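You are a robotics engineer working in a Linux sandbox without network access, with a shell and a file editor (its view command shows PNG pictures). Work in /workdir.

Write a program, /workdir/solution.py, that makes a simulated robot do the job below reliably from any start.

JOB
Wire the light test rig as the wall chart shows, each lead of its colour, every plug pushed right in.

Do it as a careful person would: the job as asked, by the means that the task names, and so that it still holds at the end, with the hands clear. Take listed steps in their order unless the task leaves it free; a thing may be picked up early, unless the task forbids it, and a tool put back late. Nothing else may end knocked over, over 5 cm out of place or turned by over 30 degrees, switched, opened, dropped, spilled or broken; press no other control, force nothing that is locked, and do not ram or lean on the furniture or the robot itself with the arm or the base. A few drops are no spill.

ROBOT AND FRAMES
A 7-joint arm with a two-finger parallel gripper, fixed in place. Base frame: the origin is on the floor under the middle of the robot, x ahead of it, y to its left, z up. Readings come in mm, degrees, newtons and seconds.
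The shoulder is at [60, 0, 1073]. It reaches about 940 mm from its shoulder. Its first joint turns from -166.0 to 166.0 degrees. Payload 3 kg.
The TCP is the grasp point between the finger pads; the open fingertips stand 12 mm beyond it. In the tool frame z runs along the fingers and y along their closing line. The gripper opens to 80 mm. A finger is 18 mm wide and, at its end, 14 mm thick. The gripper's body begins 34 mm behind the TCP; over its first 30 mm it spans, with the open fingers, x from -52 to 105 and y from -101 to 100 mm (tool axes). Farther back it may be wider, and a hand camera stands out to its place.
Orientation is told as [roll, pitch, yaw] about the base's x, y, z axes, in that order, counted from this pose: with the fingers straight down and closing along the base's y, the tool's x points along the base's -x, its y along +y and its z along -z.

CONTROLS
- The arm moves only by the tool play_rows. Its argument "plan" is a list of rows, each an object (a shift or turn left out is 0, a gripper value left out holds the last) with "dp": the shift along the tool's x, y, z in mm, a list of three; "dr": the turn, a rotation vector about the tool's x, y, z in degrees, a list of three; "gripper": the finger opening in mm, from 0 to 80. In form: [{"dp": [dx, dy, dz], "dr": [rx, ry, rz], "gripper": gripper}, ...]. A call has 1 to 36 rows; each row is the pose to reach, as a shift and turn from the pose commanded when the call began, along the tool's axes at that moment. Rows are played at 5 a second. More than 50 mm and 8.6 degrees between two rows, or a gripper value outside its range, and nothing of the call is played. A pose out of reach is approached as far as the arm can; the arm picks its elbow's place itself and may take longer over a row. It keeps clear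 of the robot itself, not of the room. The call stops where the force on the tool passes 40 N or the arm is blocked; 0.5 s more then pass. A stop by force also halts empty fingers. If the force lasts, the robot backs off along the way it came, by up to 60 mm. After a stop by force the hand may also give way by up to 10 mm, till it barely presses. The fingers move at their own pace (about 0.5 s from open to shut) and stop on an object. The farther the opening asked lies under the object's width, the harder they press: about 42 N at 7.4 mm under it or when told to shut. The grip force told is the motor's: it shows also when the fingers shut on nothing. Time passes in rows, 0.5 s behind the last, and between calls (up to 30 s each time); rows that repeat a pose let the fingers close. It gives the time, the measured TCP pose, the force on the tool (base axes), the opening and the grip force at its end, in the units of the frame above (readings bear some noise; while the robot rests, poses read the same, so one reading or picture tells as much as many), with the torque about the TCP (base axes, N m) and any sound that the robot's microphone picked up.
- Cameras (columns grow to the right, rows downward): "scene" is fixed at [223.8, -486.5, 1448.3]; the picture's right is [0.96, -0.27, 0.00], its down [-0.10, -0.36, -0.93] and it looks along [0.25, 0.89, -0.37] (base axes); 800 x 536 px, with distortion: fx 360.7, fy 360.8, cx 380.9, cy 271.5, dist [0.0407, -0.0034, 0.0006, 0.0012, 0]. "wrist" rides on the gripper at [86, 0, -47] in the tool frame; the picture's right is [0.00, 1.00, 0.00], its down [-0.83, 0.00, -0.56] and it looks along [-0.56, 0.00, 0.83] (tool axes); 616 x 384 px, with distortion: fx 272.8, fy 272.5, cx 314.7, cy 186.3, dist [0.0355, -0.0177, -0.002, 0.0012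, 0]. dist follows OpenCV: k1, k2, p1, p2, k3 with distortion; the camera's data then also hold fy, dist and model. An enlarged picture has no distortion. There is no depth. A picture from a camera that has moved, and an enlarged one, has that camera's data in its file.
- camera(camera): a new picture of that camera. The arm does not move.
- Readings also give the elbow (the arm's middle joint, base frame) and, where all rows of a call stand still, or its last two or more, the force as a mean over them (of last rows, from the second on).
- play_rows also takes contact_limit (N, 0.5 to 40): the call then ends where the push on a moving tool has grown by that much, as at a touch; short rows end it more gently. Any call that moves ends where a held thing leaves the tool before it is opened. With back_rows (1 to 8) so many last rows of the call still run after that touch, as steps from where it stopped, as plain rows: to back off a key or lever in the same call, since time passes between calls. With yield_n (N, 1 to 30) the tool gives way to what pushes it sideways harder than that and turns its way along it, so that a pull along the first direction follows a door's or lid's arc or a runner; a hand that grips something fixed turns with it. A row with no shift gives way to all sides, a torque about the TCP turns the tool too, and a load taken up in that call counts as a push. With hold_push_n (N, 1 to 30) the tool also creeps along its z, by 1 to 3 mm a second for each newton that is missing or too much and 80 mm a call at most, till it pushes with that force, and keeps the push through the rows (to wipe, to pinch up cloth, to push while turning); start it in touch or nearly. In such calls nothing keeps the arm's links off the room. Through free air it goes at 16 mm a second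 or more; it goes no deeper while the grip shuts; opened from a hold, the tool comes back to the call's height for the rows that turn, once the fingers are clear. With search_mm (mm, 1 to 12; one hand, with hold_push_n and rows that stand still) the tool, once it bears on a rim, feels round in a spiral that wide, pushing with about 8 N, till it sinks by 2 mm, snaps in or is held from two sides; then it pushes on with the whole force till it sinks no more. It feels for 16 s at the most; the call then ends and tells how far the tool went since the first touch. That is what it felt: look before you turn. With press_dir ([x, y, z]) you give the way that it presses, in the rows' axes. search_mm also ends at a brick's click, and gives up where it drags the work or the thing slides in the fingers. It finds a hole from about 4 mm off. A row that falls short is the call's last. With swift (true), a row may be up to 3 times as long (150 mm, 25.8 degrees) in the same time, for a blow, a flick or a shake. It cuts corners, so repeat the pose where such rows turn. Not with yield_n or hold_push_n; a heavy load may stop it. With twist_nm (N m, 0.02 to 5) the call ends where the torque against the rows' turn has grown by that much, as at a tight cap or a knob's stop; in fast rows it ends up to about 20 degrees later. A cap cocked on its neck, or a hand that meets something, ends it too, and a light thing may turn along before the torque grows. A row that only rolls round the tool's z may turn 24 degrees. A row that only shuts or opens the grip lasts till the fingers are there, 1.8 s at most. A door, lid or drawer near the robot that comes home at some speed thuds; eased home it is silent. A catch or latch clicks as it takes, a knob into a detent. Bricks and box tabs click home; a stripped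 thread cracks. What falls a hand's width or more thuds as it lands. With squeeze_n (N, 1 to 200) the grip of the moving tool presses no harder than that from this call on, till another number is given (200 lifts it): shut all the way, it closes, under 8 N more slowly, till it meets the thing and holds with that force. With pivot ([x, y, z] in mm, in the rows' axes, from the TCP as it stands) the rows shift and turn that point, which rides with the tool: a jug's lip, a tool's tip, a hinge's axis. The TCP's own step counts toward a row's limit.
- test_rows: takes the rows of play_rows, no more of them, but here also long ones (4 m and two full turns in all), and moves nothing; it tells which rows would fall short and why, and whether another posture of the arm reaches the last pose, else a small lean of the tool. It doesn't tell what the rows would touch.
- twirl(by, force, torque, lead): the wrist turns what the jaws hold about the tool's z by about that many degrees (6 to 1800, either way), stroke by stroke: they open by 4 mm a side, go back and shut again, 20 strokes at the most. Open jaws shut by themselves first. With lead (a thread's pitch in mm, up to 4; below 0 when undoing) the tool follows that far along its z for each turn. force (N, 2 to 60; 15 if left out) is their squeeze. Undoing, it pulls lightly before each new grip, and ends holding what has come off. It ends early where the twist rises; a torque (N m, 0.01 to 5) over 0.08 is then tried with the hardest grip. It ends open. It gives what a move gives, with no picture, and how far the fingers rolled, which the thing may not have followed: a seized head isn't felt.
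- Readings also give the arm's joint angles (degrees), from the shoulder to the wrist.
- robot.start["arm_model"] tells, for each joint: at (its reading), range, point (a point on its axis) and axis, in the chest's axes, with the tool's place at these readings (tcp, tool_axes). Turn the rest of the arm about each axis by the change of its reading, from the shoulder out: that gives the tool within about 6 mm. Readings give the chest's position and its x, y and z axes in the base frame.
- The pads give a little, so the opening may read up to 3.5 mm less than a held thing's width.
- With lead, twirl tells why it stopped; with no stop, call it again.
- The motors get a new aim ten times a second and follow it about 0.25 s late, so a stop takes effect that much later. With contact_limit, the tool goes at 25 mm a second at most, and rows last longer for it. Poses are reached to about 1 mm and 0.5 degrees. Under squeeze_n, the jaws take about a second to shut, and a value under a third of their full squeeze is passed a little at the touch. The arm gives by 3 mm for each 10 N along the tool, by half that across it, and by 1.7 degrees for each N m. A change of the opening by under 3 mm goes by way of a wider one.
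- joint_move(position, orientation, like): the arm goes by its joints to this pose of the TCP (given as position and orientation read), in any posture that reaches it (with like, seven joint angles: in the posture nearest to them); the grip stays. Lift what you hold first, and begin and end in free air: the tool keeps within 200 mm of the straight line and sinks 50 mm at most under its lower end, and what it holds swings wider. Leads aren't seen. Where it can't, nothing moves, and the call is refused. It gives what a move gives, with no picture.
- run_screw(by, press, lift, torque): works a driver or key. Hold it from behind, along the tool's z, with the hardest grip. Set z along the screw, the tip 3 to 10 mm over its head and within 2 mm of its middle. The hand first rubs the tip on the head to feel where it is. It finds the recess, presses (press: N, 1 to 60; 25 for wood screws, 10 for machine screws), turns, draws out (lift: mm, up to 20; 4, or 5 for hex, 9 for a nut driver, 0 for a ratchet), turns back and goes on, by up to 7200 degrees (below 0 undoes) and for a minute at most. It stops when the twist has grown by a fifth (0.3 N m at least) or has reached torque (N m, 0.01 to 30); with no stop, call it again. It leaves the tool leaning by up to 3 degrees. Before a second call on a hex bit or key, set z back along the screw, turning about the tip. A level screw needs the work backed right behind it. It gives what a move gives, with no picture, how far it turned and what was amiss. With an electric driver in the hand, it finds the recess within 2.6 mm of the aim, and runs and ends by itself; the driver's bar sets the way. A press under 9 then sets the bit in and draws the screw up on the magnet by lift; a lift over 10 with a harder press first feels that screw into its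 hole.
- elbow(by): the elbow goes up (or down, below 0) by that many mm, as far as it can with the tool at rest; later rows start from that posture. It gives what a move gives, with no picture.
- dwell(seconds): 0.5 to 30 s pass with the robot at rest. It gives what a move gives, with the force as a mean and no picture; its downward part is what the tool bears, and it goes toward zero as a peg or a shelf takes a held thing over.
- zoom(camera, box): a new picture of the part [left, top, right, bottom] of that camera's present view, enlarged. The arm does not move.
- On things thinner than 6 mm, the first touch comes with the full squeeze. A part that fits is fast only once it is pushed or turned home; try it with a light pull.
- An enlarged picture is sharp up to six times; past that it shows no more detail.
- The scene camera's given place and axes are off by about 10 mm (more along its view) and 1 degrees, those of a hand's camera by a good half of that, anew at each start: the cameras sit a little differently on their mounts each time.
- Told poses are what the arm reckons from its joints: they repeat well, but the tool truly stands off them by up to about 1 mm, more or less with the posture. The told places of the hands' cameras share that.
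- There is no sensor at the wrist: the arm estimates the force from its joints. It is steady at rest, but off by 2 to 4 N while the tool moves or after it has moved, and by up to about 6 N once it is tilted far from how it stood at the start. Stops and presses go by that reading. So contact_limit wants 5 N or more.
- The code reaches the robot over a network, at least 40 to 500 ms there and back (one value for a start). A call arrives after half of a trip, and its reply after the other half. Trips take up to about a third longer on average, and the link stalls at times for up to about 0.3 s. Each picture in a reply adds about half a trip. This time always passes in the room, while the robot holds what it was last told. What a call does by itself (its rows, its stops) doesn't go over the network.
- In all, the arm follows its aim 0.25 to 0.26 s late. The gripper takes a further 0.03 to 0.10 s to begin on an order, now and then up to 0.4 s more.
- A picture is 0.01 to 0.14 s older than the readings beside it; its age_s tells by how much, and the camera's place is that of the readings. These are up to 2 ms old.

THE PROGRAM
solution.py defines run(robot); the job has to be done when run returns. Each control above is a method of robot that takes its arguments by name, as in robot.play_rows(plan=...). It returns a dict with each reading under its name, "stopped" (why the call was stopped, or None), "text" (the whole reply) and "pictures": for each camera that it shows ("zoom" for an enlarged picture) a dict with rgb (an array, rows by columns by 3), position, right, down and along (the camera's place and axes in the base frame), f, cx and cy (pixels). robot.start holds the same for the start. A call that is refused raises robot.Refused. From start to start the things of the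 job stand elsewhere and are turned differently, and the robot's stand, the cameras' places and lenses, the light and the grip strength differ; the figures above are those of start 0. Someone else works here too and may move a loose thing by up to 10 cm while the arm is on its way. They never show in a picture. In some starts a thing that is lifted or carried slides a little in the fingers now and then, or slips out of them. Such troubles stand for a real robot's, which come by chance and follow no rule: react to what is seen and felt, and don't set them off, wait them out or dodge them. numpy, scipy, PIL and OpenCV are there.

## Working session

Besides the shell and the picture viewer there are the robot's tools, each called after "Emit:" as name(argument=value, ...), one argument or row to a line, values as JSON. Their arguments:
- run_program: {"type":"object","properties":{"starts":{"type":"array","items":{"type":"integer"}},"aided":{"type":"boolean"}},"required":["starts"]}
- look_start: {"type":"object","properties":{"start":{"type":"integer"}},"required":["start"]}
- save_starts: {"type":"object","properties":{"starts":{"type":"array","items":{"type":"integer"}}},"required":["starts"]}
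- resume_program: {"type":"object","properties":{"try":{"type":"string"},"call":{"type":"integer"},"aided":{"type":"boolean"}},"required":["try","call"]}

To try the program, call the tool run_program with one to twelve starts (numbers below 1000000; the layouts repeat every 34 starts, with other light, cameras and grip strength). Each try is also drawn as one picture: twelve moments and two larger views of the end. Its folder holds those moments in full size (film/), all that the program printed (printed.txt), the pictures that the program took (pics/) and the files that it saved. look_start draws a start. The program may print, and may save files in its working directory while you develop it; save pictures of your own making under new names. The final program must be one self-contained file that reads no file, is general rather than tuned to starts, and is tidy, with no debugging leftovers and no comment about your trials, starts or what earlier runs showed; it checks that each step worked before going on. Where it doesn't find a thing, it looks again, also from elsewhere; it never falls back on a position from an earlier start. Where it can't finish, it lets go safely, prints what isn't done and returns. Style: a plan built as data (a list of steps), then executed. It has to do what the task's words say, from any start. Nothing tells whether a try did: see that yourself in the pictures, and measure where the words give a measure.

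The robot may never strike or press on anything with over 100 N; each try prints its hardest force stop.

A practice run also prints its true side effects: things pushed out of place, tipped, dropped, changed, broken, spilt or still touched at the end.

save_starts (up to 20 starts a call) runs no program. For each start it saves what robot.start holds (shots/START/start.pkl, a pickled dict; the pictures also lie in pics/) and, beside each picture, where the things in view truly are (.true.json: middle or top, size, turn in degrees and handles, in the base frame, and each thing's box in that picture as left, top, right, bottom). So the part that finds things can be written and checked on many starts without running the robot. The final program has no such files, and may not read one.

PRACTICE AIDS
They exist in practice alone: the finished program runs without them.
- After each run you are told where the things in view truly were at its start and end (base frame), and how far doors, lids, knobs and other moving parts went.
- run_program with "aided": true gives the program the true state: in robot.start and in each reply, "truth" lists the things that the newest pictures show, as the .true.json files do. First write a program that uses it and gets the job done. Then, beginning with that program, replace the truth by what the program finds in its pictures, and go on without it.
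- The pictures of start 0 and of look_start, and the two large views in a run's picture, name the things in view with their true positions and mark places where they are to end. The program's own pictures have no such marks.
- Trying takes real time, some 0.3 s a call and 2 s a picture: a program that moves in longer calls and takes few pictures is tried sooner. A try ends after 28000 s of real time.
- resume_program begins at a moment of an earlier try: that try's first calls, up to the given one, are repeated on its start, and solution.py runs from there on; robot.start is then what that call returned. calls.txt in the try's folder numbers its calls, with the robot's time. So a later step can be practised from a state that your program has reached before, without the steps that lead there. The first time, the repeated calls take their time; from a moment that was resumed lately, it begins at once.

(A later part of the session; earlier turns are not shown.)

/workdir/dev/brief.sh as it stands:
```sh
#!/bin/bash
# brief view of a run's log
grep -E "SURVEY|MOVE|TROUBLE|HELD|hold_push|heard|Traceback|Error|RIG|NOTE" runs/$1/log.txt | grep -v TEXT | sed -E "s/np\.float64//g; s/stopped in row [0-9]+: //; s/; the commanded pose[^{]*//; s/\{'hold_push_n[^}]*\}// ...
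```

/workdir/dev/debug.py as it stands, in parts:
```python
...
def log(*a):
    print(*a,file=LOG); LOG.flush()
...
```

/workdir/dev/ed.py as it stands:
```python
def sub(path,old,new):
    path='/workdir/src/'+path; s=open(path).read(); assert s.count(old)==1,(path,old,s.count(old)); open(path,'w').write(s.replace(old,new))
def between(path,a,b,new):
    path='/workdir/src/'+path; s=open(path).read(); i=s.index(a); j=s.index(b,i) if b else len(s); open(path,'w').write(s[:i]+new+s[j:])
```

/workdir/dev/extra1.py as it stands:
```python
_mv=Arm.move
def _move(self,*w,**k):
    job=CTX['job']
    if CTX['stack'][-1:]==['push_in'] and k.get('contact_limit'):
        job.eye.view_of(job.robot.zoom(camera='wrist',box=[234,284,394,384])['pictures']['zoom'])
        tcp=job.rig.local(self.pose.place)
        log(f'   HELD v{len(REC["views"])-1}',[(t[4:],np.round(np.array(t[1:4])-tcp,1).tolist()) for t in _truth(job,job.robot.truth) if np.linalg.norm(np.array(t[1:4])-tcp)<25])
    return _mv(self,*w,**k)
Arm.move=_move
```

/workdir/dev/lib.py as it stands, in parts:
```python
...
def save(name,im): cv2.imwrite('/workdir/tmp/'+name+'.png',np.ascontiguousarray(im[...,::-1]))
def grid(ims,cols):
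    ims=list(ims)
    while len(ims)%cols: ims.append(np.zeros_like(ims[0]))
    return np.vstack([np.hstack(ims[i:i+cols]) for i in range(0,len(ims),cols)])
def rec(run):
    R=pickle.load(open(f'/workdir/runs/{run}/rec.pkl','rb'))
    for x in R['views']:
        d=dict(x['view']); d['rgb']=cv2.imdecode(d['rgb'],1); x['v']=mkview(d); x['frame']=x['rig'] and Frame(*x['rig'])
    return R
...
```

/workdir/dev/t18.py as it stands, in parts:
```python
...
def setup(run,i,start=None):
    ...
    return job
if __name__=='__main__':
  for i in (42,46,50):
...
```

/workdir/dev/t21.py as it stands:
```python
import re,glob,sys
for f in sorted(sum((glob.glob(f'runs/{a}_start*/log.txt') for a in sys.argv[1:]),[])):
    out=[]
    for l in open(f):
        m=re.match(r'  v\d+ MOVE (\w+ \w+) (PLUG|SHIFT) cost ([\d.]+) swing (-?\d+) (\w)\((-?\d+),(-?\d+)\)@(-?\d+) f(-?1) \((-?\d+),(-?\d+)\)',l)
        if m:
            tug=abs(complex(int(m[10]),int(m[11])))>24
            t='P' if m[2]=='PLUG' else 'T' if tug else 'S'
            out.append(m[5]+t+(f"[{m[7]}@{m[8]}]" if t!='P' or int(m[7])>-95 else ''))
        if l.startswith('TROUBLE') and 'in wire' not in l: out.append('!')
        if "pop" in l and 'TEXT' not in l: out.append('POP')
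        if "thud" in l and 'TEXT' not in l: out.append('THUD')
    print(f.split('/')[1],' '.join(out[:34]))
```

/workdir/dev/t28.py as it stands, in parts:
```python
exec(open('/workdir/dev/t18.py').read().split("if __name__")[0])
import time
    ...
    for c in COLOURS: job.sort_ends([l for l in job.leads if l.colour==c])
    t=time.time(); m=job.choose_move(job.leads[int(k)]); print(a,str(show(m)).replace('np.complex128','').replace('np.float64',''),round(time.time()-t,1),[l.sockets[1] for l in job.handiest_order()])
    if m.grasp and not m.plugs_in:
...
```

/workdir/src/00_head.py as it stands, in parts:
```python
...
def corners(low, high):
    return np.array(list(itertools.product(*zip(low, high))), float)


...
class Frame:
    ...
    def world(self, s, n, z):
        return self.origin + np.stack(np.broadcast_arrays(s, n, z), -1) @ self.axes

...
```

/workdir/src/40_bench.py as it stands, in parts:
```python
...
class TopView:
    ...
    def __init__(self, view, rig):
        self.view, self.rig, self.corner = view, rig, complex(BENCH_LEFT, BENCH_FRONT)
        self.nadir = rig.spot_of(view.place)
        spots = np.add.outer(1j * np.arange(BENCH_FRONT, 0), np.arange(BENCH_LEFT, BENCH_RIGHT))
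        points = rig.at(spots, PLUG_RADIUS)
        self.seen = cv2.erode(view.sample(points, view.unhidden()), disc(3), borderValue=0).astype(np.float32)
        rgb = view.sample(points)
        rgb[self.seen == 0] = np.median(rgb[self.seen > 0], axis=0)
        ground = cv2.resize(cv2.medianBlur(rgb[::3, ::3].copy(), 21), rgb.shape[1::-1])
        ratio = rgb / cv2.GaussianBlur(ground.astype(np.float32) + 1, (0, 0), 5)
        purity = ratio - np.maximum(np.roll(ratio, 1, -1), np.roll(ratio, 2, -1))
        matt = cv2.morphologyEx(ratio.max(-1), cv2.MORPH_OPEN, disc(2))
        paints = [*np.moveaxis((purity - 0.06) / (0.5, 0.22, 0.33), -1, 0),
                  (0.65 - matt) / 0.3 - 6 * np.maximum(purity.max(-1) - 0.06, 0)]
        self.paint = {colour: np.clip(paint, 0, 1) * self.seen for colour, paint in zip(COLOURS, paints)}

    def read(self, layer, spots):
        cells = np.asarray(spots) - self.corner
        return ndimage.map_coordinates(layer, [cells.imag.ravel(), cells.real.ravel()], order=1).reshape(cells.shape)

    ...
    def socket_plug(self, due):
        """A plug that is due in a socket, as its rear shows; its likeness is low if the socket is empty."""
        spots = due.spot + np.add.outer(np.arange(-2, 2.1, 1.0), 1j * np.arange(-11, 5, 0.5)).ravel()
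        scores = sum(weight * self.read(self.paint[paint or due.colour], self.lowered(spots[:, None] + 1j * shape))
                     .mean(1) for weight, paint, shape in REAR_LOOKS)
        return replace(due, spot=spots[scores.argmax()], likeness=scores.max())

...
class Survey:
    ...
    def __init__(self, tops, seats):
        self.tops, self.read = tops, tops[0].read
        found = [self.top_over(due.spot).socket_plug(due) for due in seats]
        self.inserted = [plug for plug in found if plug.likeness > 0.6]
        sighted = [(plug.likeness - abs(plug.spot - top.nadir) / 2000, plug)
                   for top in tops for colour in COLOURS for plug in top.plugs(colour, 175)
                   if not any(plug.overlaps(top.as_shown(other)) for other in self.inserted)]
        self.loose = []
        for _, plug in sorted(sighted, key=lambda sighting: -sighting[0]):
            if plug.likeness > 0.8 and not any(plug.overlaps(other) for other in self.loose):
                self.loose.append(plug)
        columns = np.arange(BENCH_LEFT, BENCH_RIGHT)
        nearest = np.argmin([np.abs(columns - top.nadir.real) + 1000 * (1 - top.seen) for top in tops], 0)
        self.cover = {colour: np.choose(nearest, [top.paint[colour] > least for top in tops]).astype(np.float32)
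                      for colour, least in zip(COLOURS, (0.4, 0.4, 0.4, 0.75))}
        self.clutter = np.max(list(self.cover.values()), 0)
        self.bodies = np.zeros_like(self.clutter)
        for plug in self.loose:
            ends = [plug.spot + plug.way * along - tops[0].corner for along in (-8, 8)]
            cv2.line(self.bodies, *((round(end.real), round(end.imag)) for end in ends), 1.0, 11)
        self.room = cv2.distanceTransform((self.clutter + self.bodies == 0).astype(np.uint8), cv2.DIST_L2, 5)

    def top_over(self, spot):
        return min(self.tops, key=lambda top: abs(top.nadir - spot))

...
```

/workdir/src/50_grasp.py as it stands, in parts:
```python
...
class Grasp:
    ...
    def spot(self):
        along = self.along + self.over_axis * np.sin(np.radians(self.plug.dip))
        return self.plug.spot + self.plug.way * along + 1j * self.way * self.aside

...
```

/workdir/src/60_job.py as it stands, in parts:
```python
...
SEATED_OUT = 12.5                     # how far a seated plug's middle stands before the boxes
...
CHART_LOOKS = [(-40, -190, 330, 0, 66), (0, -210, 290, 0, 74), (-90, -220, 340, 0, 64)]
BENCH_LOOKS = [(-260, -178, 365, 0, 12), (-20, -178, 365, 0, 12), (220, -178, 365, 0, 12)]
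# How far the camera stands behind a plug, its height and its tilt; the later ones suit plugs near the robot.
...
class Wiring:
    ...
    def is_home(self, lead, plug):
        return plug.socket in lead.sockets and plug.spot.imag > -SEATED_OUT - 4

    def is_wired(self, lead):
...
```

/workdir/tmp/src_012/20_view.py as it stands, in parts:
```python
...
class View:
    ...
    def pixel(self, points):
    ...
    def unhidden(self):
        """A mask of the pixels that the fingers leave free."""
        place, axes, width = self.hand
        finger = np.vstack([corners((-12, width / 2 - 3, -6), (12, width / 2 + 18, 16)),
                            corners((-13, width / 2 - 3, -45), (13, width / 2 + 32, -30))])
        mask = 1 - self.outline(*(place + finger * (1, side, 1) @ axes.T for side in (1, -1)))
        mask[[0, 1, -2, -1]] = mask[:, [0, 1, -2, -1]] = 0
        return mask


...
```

Emit:
run_program(
  starts=[5,10,13,19],
  aided=true,
)

```text
start 5: the program ran to its end; ended at 840 s after 352 calls; force stops 0; side effects: none; picture: runs/013_start5/film.png
truly, at the start (base frame, mm): black test lead middle [256.0, 578.0, 743.0]; black barrel plug middle [158.0, 563.0, 747.0], turned 114.0 degrees; black barrel plug middle [179.0, 515.0, 747.0], turned 114.0 degrees; black test lead middle [388.0, 591.0, 743.0]; black barrel plug middle [323.0, 539.0, 747.0], turned 143.0 degrees; black barrel plug middle [364.0, 507.0, 747.0], turned 143.0 degrees; green test lead middle [544.0, 371.0, 746.0]; green barrel plug middle [446.0, 362.0, 747.0], turned 120.0 degrees; green barrel plug middle [472.0, 317.0, 747.0], turned 119.0 degrees; blue test lead middle [589.0, 281.0, 743.0]; blue barrel plug middle [498.0, 202.0, 747.0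], turned 144.0 degrees; blue barrel plug middle [540.0, 171.0, 747.0], turned 144.0 degrees; red test lead middle [460.0, 486.0, 743.0]; red barrel plug middle [370.0, 420.0, 747.0], turned 159.0 degrees; red barrel plug middle [418.0, 402.0, 747.0], turned 159.0 degrees
truly, at the end (base frame, mm): black test lead middle [247.0, 634.0, 762.0]; black barrel plug middle [340.0, 673.0, 782.0], turned -45.0 degrees; black barrel plug middle [280.0, 732.0, 782.0], turned -45.0 degrees; black test lead middle [350.0, 546.0, 768.0]; black barrel plug middle [427.0, 585.0, 782.0], turned -45.0 degrees; black barrel plug middle [376.0, 636.0, 782.0], turned -45.0 degrees; green test lead middle [530.0, 424.0, 754.0]; green barrel plug middle [652.0, 359.0, 781.0], turned -46.0 degrees; green barrel plug middle [458.0, 554.0, 781.0], turned -44.0 degrees; blue test lead middle [576.0, 382.0, 763.0]; blue barrel plug middle [489.0, 523.0, 782.0], turned -45.0 degrees; blue barrel plug middle [720.0, 292.0, 782.0], turned -45.0 degrees; red test lead middle [494.0, 475.0, 766.0]; red barrel plug middle [521.0, 492.0, 782.0], turned -45.0 degrees; red barrel plug middle [585.0, 426.0, 783.0], turned -46.0 degrees; blue t-shirt middle [756.0, 25.0, 788.0], its own corners (two of the hem, then the upper outer ends) [[684.0, 86.0, 748.0], [777.0, 31.0, 746.0], [608.0, -10.0, 756.0], [749.0, 116.0, 745.0]], the middle of its top edge [812.0, -76.0, 748.0], 12% lying open
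The rig is wired as the chart shows.

start 10: the program ran to its end; ended at 659 s after 298 calls; force stops 0; side effects: none; picture: runs/013_start10/film.png
truly, at the start (base frame, mm): black test lead middle [248.0, 731.0, 743.0]; black barrel plug middle [186.0, 671.0, 747.0], turned 156.0 degrees; black barrel plug middle [233.0, 649.0, 747.0], turned 156.0 degrees; black test lead middle [277.0, 538.0, 743.0]; black barrel plug middle [184.0, 501.0, 747.0], turned 127.0 degrees; black barrel plug middle [215.0, 459.0, 747.0], turned 127.0 degrees; green test lead middle [550.0, 411.0, 743.0]; green barrel plug middle [455.0, 357.0, 747.0], turned 156.0 degrees; green barrel plug middle [502.0, 336.0, 747.0], turned 156.0 degrees; blue test lead middle [650.0, 309.0, 743.0]; blue barrel plug middle [567.0, 284.0, 747.0], turned 129.0 degrees; blue barrel plug middle [599.0, 244.0, 747.0], turned 129.0 degrees; red test lead middle [420.0, 462.0, 743.0]; red barrel plug middle [299.0, 467.0, 747.0], turned 100.0 degrees; red barrel plug middle [308.0, 416.0, 747.0], turned 100.0 degrees
truly, at the end (base frame, mm): black test lead middle [231.0, 671.0, 774.0]; black barrel plug middle [245.0, 767.0, 782.0], turned -45.0 degrees; black barrel plug middle [304.0, 708.0, 782.0], turned 135.0 degrees; black test lead middle [304.0, 577.0, 763.0]; black barrel plug middle [392.0, 620.0, 782.0], turned -45.0 degrees; black barrel plug middle [341.0, 671.0, 782.0], turned -45.0 degrees; green test lead middle [508.0, 459.0, 756.0]; green barrel plug middle [617.0, 395.0, 782.0], turned -45.0 degrees; green barrel plug middle [423.0, 589.0, 782.0], turned -45.0 degrees; blue test lead middle [527.0, 391.0, 758.0]; blue barrel plug middle [684.0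, 328.0, 782.0], turned -46.0 degrees; blue barrel plug middle [454.0, 558.0, 782.0], turned -45.0 degrees; red test lead middle [452.0, 457.0, 764.0]; red barrel plug middle [550.0, 461.0, 783.0], turned -43.0 degrees; red barrel plug middle [485.0, 527.0, 782.0], turned -45.0 degrees; blue t-shirt middle [721.0, 61.0, 788.0], its own corners (two of the hem, then the upper outer ends) [[649.0, 121.0, 748.0], [742.0, 67.0, 746.0], [573.0, 26.0, 756.0], [714.0, 152.0, 745.0]], the middle of its top edge [776.0, -41.0, 748.0], 12% lying open
The rig is wired as the chart shows.

start 13: the program ran to its end; ended at 693 s after 299 calls; force stops 0; side effects: none; picture: runs/013_start13/film.png
truly, at the start (base frame, mm): black test lead middle [247.0, 620.0, 744.0]; black barrel plug middle [174.0, 549.0, 747.0], turned 151.0 degrees; black barrel plug middle [220.0, 527.0, 747.0], turned 146.0 degrees; black test lead middle [304.0, 569.0, 744.0]; black barrel plug middle [268.0, 478.0, 747.0], turned 171.0 degrees; black barrel plug middle [315.0, 470.0, 747.0], turned 172.0 degrees; green test lead middle [569.0, 330.0, 744.0]; green barrel plug middle [481.0, 245.0, 747.0], turned 143.0 degrees; green barrel plug middle [523.0, 224.0, 747.0], turned 142.0 degrees; blue test lead middle [747.0, 242.0, 743.0]; blue barrel plug middle [637.0, 224.0, 747.0], turned 96.0 degrees; blue barrel plug middle [643.0, 173.0, 747.0], turned 96.0 degrees; red test lead middle [529.0, 328.0, 743.0]; red barrel plug middle [408.0, 328.0, 747.0], turned 108.0 degrees; red barrel plug middle [421.0, 278.0, 747.0], turned 106.0 degrees
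truly, at the end (base frame, mm): black test lead middle [315.0, 662.0, 764.0]; black barrel plug middle [375.0, 708.0, 782.0], turned -45.0 degrees; black barrel plug middle [315.0, 767.0, 782.0], turned 135.0 degrees; black test lead middle [390.0, 622.0, 762.0]; black barrel plug middle [463.0, 620.0, 782.0], turned -45.0 degrees; black barrel plug middle [412.0, 671.0, 782.0], turned 135.0 degrees; green test lead middle [523.0, 421.0, 760.0]; green barrel plug middle [688.0, 395.0, 783.0], turned -45.0 degrees; green barrel plug middle [494.0, 589.0, 782.0], turned -46.0 degrees; blue test lead middle [592.0, 382.0, 767.0]; blue barrel plug middle [525.0, 558.0, 782.0], turned -45.0 degrees; blue barrel plug middle [755.0, 328.0, 782.0], turned -45.0 degrees; red test lead middle [524.0, 404.0, 755.0]; red barrel plug middle [621.0, 462.0, 782.0], turned -45.0 degrees; red barrel plug middle [556.0, 527.0, 782.0], turned -45.0 degrees
truly, parts that move: door lever turns from 0 (shut) to 40 (open) degrees: -0 at the start, -0 to -0 on the way, -0 at the end
red lead from splitter C to red IN: a plug is not to be seen; looking again
red lead from splitter C to red IN: a plug is not to be seen; looking again
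red lead from splitter C to red IN: a plug is not to be seen; looking again
The rig is wired as the chart shows.

start 19: the program ran to its end; ended at 777 s after 382 calls; force stops 0; side effects: none; picture: runs/013_start19/film.png
truly, at the start (base frame, mm): black test lead middle [267.0, 579.0, 743.0]; black barrel plug middle [207.0, 500.0, 747.0], turned 158.0 degrees; black barrel plug middle [255.0, 480.0, 747.0], turned 158.0 degrees; black test lead middle [310.0, 423.0, 743.0]; black barrel plug middle [216.0, 391.0, 747.0], turned 124.0 degrees; black barrel plug middle [245.0, 348.0, 747.0], turned 124.0 degrees; green test lead middle [479.0, 266.0, 743.0]; green barrel plug middle [399.0, 173.0, 747.0], turned 149.0 degrees; green barrel plug middle [447.0, 151.0, 747.0], turned 149.0 degrees; blue test lead middle [658.0, 231.0, 743.0]; blue barrel plug middle [559.0, 185.0, 747.0], turned 162.0 degrees; blue barrel plug middle [608.0, 170.0, 747.0], turned 162.0 degrees; red test lead middle [503.0, 333.0, 743.0]; red barrel plug middle [390.0, 313.0, 747.0], turned 113.0 degrees; red barrel plug middle [394.0, 276.0, 747.0], turned 109.0 degrees; blue t-shirt middle [756.0, -45.0, 788.0], its own corners (two of the hem, then the upper outer ends) [[684.0, 15.0, 748.0], [777.0, -39.0, 746.0], [608.0, -80.0, 756.0], [749.0, 46.0, 745.0]], the middle of its top edge [812.0, -147.0, 748.0], 12% lying open
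truly, at the end (base frame, mm): black test lead middle [248.0, 562.0, 765.0]; black barrel plug middle [340.0, 601.0, 783.0], turned -43.0 degrees; black barrel plug middle [280.0, 661.0, 783.0], turned -43.0 degrees; black test lead middle [344.0, 468.0, 762.0]; black barrel plug middle [427.0, 514.0, 782.0], turned -45.0 degrees; black barrel plug middle [376.0, 565.0, 782.0], turned -45.0 degrees; green test lead middle [506.0, 338.0, 766.0]; green barrel plug middle [653.0, 288.0, 783.0], turned -45.0 degrees; green barrel plug middle [458.0, 483.0, 782.0], turned -45.0 degrees; blue test lead middle [570.0, 327.0, 782.0]; blue barrel plug middle [720.0, 221.0, 782.0], turned 135.0 degrees; blue barrel plug middle [489.0, 451.0, 783.0], turned -44.0 degrees; red test lead middle [481.0, 315.0, 768.0]; red barrel plug middle [586.0, 356.0, 782.0], turned -45.0 degrees; red barrel plug middle [521.0, 421.0, 782.0], turned 135.0 degrees; blue t-shirt middle [756.0, -45.0, 788.0], its own corners (two of the hem, then the upper outer ends) [[684.0, 15.0, 748.0], [777.0, -39.0, 746.0], [608.0, -80.0, 756.0], [749.0, 46.0, 745.0]], the middle of its top edge [812.0, -147.0, 748.0], 12% lying open
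black lead from dimmer OUT to splitter IN: a plug is not to be seen; looking again
red lead from splitter C to red IN: a plug is not to be seen; looking again
black lead from dimmer OUT to splitter IN: a plug is not to be seen; looking again
black lead from dimmer OUT to splitter IN: a plug is not to be seen; looking again
The rig is wired as the chart shows.
```

```bash
cd /workdir; python dev/t21.py 013; python - <<'P'
import re,glob
for f in sorted(glob.glob('/workdir/runs/013_*/log.txt')):
    out=[]
    for l in open(f):
        m=re.search(r'DIP (-?\d+) true \[\((\d+)',l)
        if m: out.append(f"| d{m[1]}/{90-int(m[2])}")
        m=re.search(r' pick play4 .* w([\d.]+)',l)
        if m: out.append('w'+m[1])
        m=re.search(r'HELD v\d+ \[\(\((-?\d+), (\d+)\), \[(.*?)\]',l)
        if m: out.append(f"t{90-int(m[2])}y{(int(m[1])+90)%180-90}z{m[3].split(',')[2].strip()}")
        if 'hold_push_n' in l and 'TEXT' not in l: out.append('S' if 'snap' in l else 'no')
    print(f.split('/')[3],re.search(r'grip_force: ([\d.]+)',open(f).read())[1],' '.join(out))
P
```

```text
013_start10 kP kP gP gP rP rP kP kP bP bS[-133@174] bP
013_start13 kP kP kP kP rP rP ! gP gP bP bP ! !
013_start19 kP kP kP POP kP kP ! rP rP ! bP bS[-174@-168] bP gP gS[-256@-156] gP ! !
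013_start5 kP kP rP rS[-149@-164] rP kS[-122@-172] kP kP gP gP bP bS[-230@-152] bP
013_start10 21.7 | d-6/0 w12.3 t0y2z-12.5 S | d4/3 w12.9 t1y-2z-12.7 S | d0/0 w12.7 t0y0z-12.1 S | d0/0 w12.7 t-4y1z-12.7 S | d-2/0 w12.7 t0y1z-11.7 S | d-2/0 w12.5 t-1y0z-12.3 S | d-2/0 w12.7 t0y1z-11.4 S | d-4/0 w12.5 t0y0z-11.8 S | d-2/0 w12.7 t1y1z-12.7 S w13.1 | d-4/0 w12.7 t-3y1z-12.7 S
013_start13 23.3 | d-2/0 w12.7 t-2y0z-11.3 S | d0/0 w12.7 t-1y1z-11.0 S | d0/0 w12.7 t2y1z-11.4 S | d0/0 w12.7 t-1y0z-12.4 S | d-2/0 w12.5 t1y0z-11.5 S | d-2/0 w12.5 t1y0z-11.3 S | d-2/0 w12.5 t0y2z-11.6 S | d-2/0 w12.5 t-1y1z-11.5 S | d-4/0 w12.7 t0y1z-12.0 S | d-2/0 w12.5 t0y-1z-11.4 S
013_start19 31.6 | d-4/0 w12.6 t0y1z-12.0 S | d-2/0 w12.2 t0y-1z-13.3 S | d-4/0 w12.2 t0y2z-12.7 S w12.6 | d-4/0 w12.6 t0y1z-11.7 S | d-4/0 w12.6 t-4y0z-12.0 S | d-2/0 w12.2 t0y0z-12.5 S | d0/0 w12.6 t0y1z-12.3 S | d0/0 w12.6 t0y0z-12.1 S w13.0 | d-2/0 w12.6 t0y-1z-12.7 S | d-2/0 w12.6 t0y0z-12.7 S w13.0 | d26/29 w12.2 t6y3z-15.2 S
013_start5 23.3 | d-2/0 w12.6 t-2y0z-13.3 S | d-2/0 w12.6 t0y0z-12.2 S | d-2/0 w12.6 t0y1z-12.0 S w12.9 | d-4/0 w12.6 t-1y0z-12.3 S w12.9 | d-2/0 w12.2 t0y0z-11.7 S | d-2/0 w12.9 t0y0z-12.4 S | d0/0 w12.9 t0y1z-12.0 no no t0y3z-13.6 no no t1y0z-12.9 S | d-2/0 w12.9 t0y0z-12.5 S | d2/0 w12.6 t-1y0z-11.3 S w12.9 | d-4/0 w12.6 t-1y0z-11.7 S
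```

```bash
cd /workdir && grep -B3 -A14 -m1 -E "hold_push_n.*\{'the tool went[^h]*h[^h]*h[^h]*$" runs/013_start5/log.txt >/dev/null; grep -n "hold_push_n" runs/013_start5/log.txt | grep -v snap | grep -v TEXT | cut -c1-20; awk '/MOVE/{m=$0} /push_in.*hold_push/&&!/snap/{print m; print}' runs/013_start5/log.txt | sed -E "s/\{'hold_push_n[^}]*\}//; s/q\[[^]]*\]//; s/; the commanded pose[^{]*//" | cut -c1-250; dev/brief.sh 013_start13 260 | grep -E "SURVEY|TROUBLE" | sed -E 's/.*(v[0-9]+).*\| IN/\1/' | tail -16;  dev/brief.sh 013_start19 260 | grep -E "SURVEY|TROUBLE|  v" | sed -E 's/ [rgb]\([-0-9,]+\)@[-0-9]+:[0-9.]+//g' | cut -c1-200
```

```text
223:   #234 t536 ins
225:   #235 t553 ins
233:   #242 t572 ins
235:   #243 t588 ins
  v59 MOVE green IN PLUG cost 0.33 swing -162 g(38,-159)@162 f1 (-6,0) a0 k10 g6 l4.7 d0
   #234 t536 insert/push_in play10  at 188.3,-19.0,58.1 w12.2 f[-0. -8.  0.]   {'the tool went since the first touch': [3.8, 2.7, 3.9]}
  v59 MOVE green IN PLUG cost 0.33 swing -162 g(38,-159)@162 f1 (-6,0) a0 k10 g6 l4.7 d0
   #235 t553 insert/push_in play10  at 189.7,-17.5,59.1 w12.9 f[-1. -7. -1.]   {'the tool went since the first touch': [2.0, 0.2, 1.0]}
  v59 MOVE green IN PLUG cost 0.33 swing -162 g(38,-159)@162 f1 (-6,0) a0 k10 g6 l4.7 d0
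   #242 t572 insert/push_in play10  at 188.0,-17.2,52.1 w12.6 f[-0. -8.  0.]  stopped in row 10: it sank and bears again, or is held from two sides{'the tool went since the first touch': [7.1, 5.4, 1.7]}
  v59 MOVE green IN PLUG cost 0.33 swing -162 g(38,-159)@162 f1 (-6,0) a0 k10 g6 l4.7 d0
   #243 t588 insert/push_in play10  at 189.5,-15.3,53.0 w12.9 f[-1. -9.  1.]  stopped in row 10: it sank and bears again, or is held from two sides{'the tool went since the first touch': [2.4, 0.4, 0.8]}
v19 dimIN:1.0,2 | TW 15 42 
v25 supUT:1.1,2 dimIN:1.0,2 | TW 27 29 
v31 supUT:1.0,2 dimIN:1.0,2 splIN:1.1,2 | TW 39 48 
v37 supUT:1.1,2 dimIN:1.0,2 dimUT:1.0,4 splIN:1.0,2 | TW 51 52 
v43 supUT:1.0,2 dimIN:1.0,2 dimUT:1.0,3 splIN:1.0,2 | TW 51 52 
v49 supUT:1.0,2 dimIN:1.0,2 dimUT:1.0,2 splIN:1.0,2 spl C:0.9,2 | TW 51 52 
TROUBLE in choose_move a plug is not to be seen
v52 supUT:1.0,2 dimIN:1.0,2 dimUT:1.0,4 splIN:1.0,2 spl C:1.0,2 redIN:0.9,2 | TW 51 52 
v58 supUT:1.1,2 dimIN:1.0,2 dimUT:1.0,3 spl C:0.9,2 greIN:1.0,3 | TW 50 50 
v64 supUT:1.0,2 dimIN:1.0,2 dimUT:1.0,3 splIN:1.0,2 spl C:0.9,2 spl A:1.1,2 greIN:1.0,2 | TW 100 100 
v70 supUT:1.1,2 dimIN:1.0,2 dimUT:1.0,4 splIN:1.0,2 spl C:0.9,2 redIN:0.7,2 spl A:1.0,2 greIN:1.0,2 spl B:1.0,2 | TW 100 100 
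v76 supUT:1.0,2 dimIN:1.0,2 dimUT:1.0,3 splIN:1.0,2 spl C:0.9,2 spl A:1.0,2 greIN:1.0,2 spl B:1.0,2 bluIN:1.0,2 | TW 100 100 
TROUBLE in choose_move a plug is not to be seen
v79 supUT:1.0,2 dimIN:1.0,2 dimUT:1.0,3 spl C:0.9,1 spl A:1.1,2 greIN:1.0,2 spl B:1.0,2 bluIN:1.0,2 | TW 50 50 
TROUBLE in choose_move a plug is not to be seen
v82 supUT:1.0,2 dimIN:1.0,2 dimUT:1.0,3 splIN:1.0,2 spl C:0.9,2 redIN:1.0,2 spl A:1.0,2 greIN:1.0,2 spl B:1.0,2 bluIN:1.0,2 | TW 100 100 
SURVEY v10 k(-277,-180)@-157:1.40 k(-230,-160)@-157:1.41 k(-194,-251)@167:1.45 k(-144,-261)@168:1.44 | IN | TW 54 67 
SURVEY v13 k(-277,-180)@-157:1.42 k(-230,-159)@-157:1.40 k(-194,-250)@167:1.44 k(-144,-261)@168:1.44 | IN | TW 19 21 
  v15 MOVE dimmer IN PLUG cost 0.00 swing -203 k(-278,-181)@-157 f1 (-6,0) a0 k0 g6 l4.7 d0
SURVEY v19 k(-281,-210)@108:1.35 k(-194,-250)@168:1.46 k(-143,-261)@168:1.42 | IN dimIN:1.1,2 | TW 20 23 
  v21 MOVE supply OUT PLUG cost 0.00 swing -107 k(-283,-211)@107 f1 (-6,0) a0 k0 g6 l4.7 d0
SURVEY v25 k(-195,-250)@169:1.42 k(-143,-261)@168:1.44 | IN supUT:1.1,2 dimIN:1.1,2 | TW 73 80 
  v27 MOVE splitter IN PLUG cost 0.00 swing -169 k(-195,-251)@169 f1 (-6,0) a0 k0 g6 l4.7 d0
SURVEY v31 k(-142,-265)@136:1.36 | IN supUT:1.1,2 dimIN:1.1,2 splIN:0.6,-4 | TW 96 117 
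SURVEY v34 k(-165,-95)@27:1.49 k(-160,-282)@132:1.33 | IN supUT:1.1,2 dimIN:1.1,2 | TW 97 115 
  v36 MOVE splitter IN PLUG cost 0.00 swing -26 k(-166,-96)@26 f1 (-6,0) a0 k0 g6 l4.7 d0
SURVEY v40 k(-166,-283)@140:1.32 | IN supUT:1.1,2 dimIN:1.1,2 | TW 65 72 
  v42 MOVE dimmer OUT PLUG cost 0.00 swing -141 k(-166,-284)@141 f1 (-6,0) a0 k0 g6 l4.7 d0
SURVEY v46 | IN supUT:1.1,2 dimIN:1.1,2 dimUT:1.1,1 | TW 68 78 
TROUBLE in choose_move a plug is not to be seen
SURVEY v49 | IN supUT:1.0,2 dimIN:1.1,2 dimUT:1.1,2 splIN:1.1,2 | TW 100 100 
  v51 MOVE red IN PLUG cost 0.00 swing -155 r(-17,-183)@155 f1 (-6,0) a0 k0 g6 l4.7 d0
SURVEY v55 | IN supUT:1.1,2 dimIN:1.1,2 dimUT:1.1,2 | TW 50 50 
  v57 MOVE splitter C PLUG cost 0.00 swing -142 r(30,-220)@142 f1 (-6,0) a0 k0 g6 l4.7 d0
SURVEY v61 | IN supUT:1.1,1 dimIN:1.1,2 dimUT:1.0,2 spl C:1.0,2 | TW 50 50 
TROUBLE in choose_move a plug is not to be seen
SURVEY v64 | IN dimIN:1.1,2 dimUT:1.1,2 splIN:1.1,2 spl C:1.0,2 redIN:1.0,2 | TW 50 50 
  v66 MOVE splitter B PLUG cost 0.67 swing 152 b(240,-131)@-152 f1 (-6,0) a0 k20 g6 l4.7 d0
SURVEY v70 | IN supUT:1.1,2 dimIN:1.1,2 dimUT:1.1,2 spl C:1.0,2 spl B:0.9,2 | TW 50 50 
  v71 MOVE blue IN SHIFT cost 1.57 swing 168 b(178,-174)@-168 f-1 (0,0) a0 k0 g4.5 l0.7 d0.0
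SURVEY v74 | IN supUT:1.1,2 dimIN:1.1,2 dimUT:1.1,2 spl C:1.0,2 spl B:1.1,2 | TW 50 50 
  v76 MOVE blue IN PLUG cost 0.00 swing 113 b(235,-153)@-113 f1 (-6,0) a0 k0 g6 l4.7 d0
SURVEY v80 | IN supUT:1.1,2 dimIN:1.1,2 dimUT:1.0,2 spl C:0.7,3 spl B:1.1,2 bluIN:1.1,2 | TW 50 50 
  v82 MOVE green IN PLUG cost 0.67 swing -192 g(90,-277)@-168 f1 (-6,0) a0 k-20 g6 l4.7 d0
SURVEY v86 | IN supUT:1.1,2 dimIN:1.1,2 dimUT:1.0,2 spl C:0.7,3 greIN:1.1,3 spl B:1.1,2 bluIN:1.0,2 | TW 50 50 
  v87 MOVE splitter A SHIFT cost 1.57 swing -204 g(140,-256)@-156 f-1 (0,0) a0 k0 g4.5 l0.7 d0.0
SURVEY v90 | IN supUT:1.1,2 dimIN:1.1,2 dimUT:1.1,2 spl C:0.7,3 redIN:1.0,2 greIN:1.0,2 spl B:1.1,2 bluIN:1.0,2 | TW 50 50 
  v92 MOVE splitter A PLUG cost 0.00 swing -68 g(70,-195)@68 f1 (-6,0) a0 k0 g6 l4.7 d24
SURVEY v96 | IN supUT:1.1,2 dimIN:1.1,2 dimUT:1.0,2 spl C:0.7,3 spl A:1.1,2 greIN:1.1,2 spl B:1.1,2 bluIN:1.1,2 | TW 50 50 
TROUBLE in choose_move a plug is not to be seen
SURVEY v99 | IN supUT:1.1,2 dimIN:1.1,2 dimUT:1.1,2 spl C:0.7,4 spl A:1.1,2 greIN:1.1,2 spl B:1.1,2 bluIN:1.1,2 | TW 50 50 
TROUBLE in choose_move a plug is not to be seen
SURVEY v102 | IN supUT:1.1,2 dimIN:1.1,2 dimUT:1.1,2 splIN:1.1,2 spl C:0.7,3 redIN:1.0,2 spl A:1.1,2 greIN:1.1,2 spl B:1.1,2 bluIN:1.1,2 | TW 100 100 
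```

```bash
cd /workdir && python - <<'P'
exec(open('/workdir/dev/lib.py').read())
R=rec('013_start19'); ims=[]
for i in (29,30,31,94,95,96):
    x=R['views'][i]; im=x['v'].rgb.copy(); m=x['v'].unhidden(); im[m==0]=im[m==0]//2+(0,0,100)
    for s in x['sockets'].values():
        p=x['v'].pixel(x['frame'].world(s,-25,42)); cv2.circle(im,tuple(int(a) for a in p),2,(255,255,0),-1)
    ims.append(im)
save('a',grid(ims,3))
P
```

```text
(no output)
```

View /workdir/tmp/a.png

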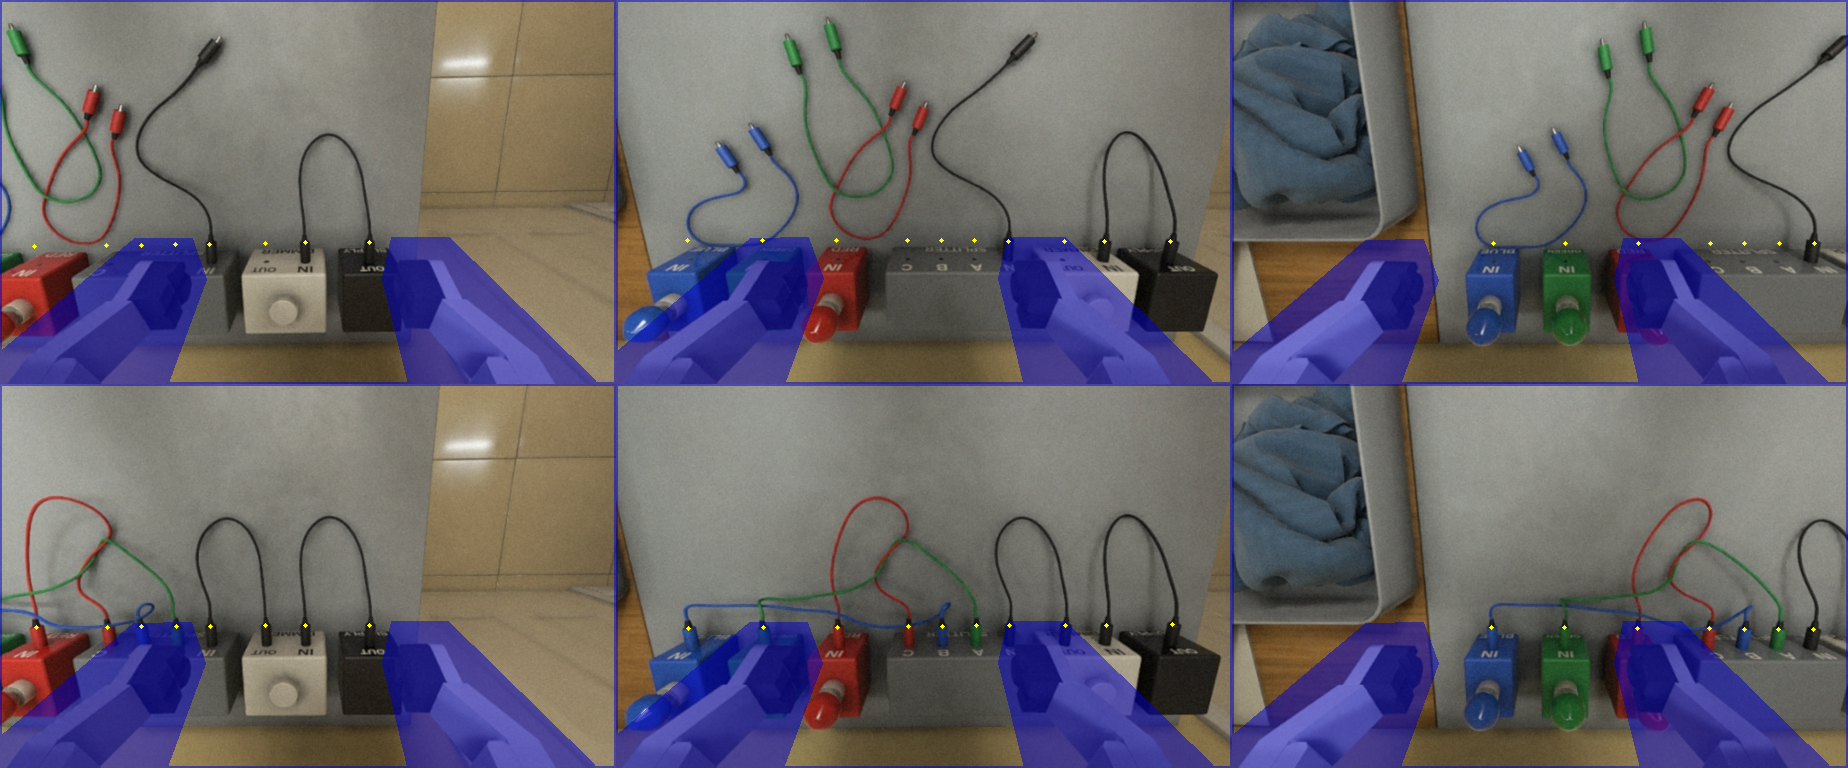

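```bash
cd /workdir && python - <<'P'
exec(open('dev/ed.py').read())
sub('20_view.py','corners((-12, width / 2 - 3, -6), (12, width / 2 + 18, 16))','corners((-12, width / 2 - 3, -6), (10, width / 2 + 18, 13.5))')
sub('60_job.py','BENCH_LOOKS = [(-260, -178, 365, 0, 12), (-20, -178, 365, 0, 12), (220, -178, 365, 0, 12)]','BENCH_LOOKS = [(-260, -172, 380, 0, 12), (-20, -172, 380, 0, 12), (220, -172, 380, 0, 12)]')
sub('60_job.py','''        return plug.socket in lead.sockets and plug.spot.imag > -SEATED_OUT - 4
''','''        """Whether a plug sits in one of its sockets, and is not plainly seen to stand out."""
        return plug.socket in lead.sockets and (plug.spot.imag > -SEATED_OUT - 4 or plug.likeness < 0.85)
''')
sub('40_bench.py','''        found = [self.top_over(due.spot).socket_plug(due) for due in seats]
''','''        found = [max((top.socket_plug(due) for top in tops if abs((top.nadir - due.spot).real) < 175),
                     key=lambda plug: plug.likeness) for due in seats]
''')
P
python - <<'P'
exec(open('/workdir/dev/t18.py').read().split("if __name__")[0])
for run,i in (('013_start19',31),('013_start19',96),('013_start13',79),('013_start13',58)):
    job=setup(run,i); print([(p.socket,round(p.likeness,2),round(p.spot.imag+12.5,1)) for p in job.survey.inserted].__repr__().replace('np.float64','').replace('np.float32',''),len(job.survey.loose))
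P
dev/build.sh dev/extra1.py
```

```text
[('supply OUT', (1.06), (1.5)), ('dimmer IN', (1.09), (1.5)), ('splitter IN', (1.13), (0.0))] 7
[('supply OUT', (1.09), (1.5)), ('dimmer IN', (1.08), (1.5)), ('dimmer OUT', (1.05), (2.0)), ('splitter IN', (1.1), (1.5)), ('splitter C', (0.69), (3.0)), ('red IN', (1.0), (2.0)), ('splitter A', (1.13), (2.0)), ('green IN', (1.06), (2.0)), ('splitter B', (1.08), (2.0)), ('blue IN', (1.07), (2.0))] 0
[('supply OUT', (1.03), (2.0)), ('dimmer IN', (1.01), (2.0)), ('dimmer OUT', (1.01), (3.0)), ('splitter IN', (1.03), (0.5)), ('splitter C', (0.91), (1.0)), ('red IN', (0.98), (1.5)), ('splitter A', (1.05), (2.0)), ('green IN', (1.01), (2.0)), ('splitter B', (1.0), (1.5)), ('blue IN', (1.01), (2.0))] 0
[('supply OUT', (1.06), (2.5)), ('dimmer IN', (1.0), (2.5)), ('dimmer OUT', (0.98), (3.0)), ('splitter IN', (1.04), (2.5)), ('splitter C', (0.93), (2.0)), ('red IN', (0.97), (1.5)), ('green IN', (0.97), (3.0))] 3
1391 solution.py
```

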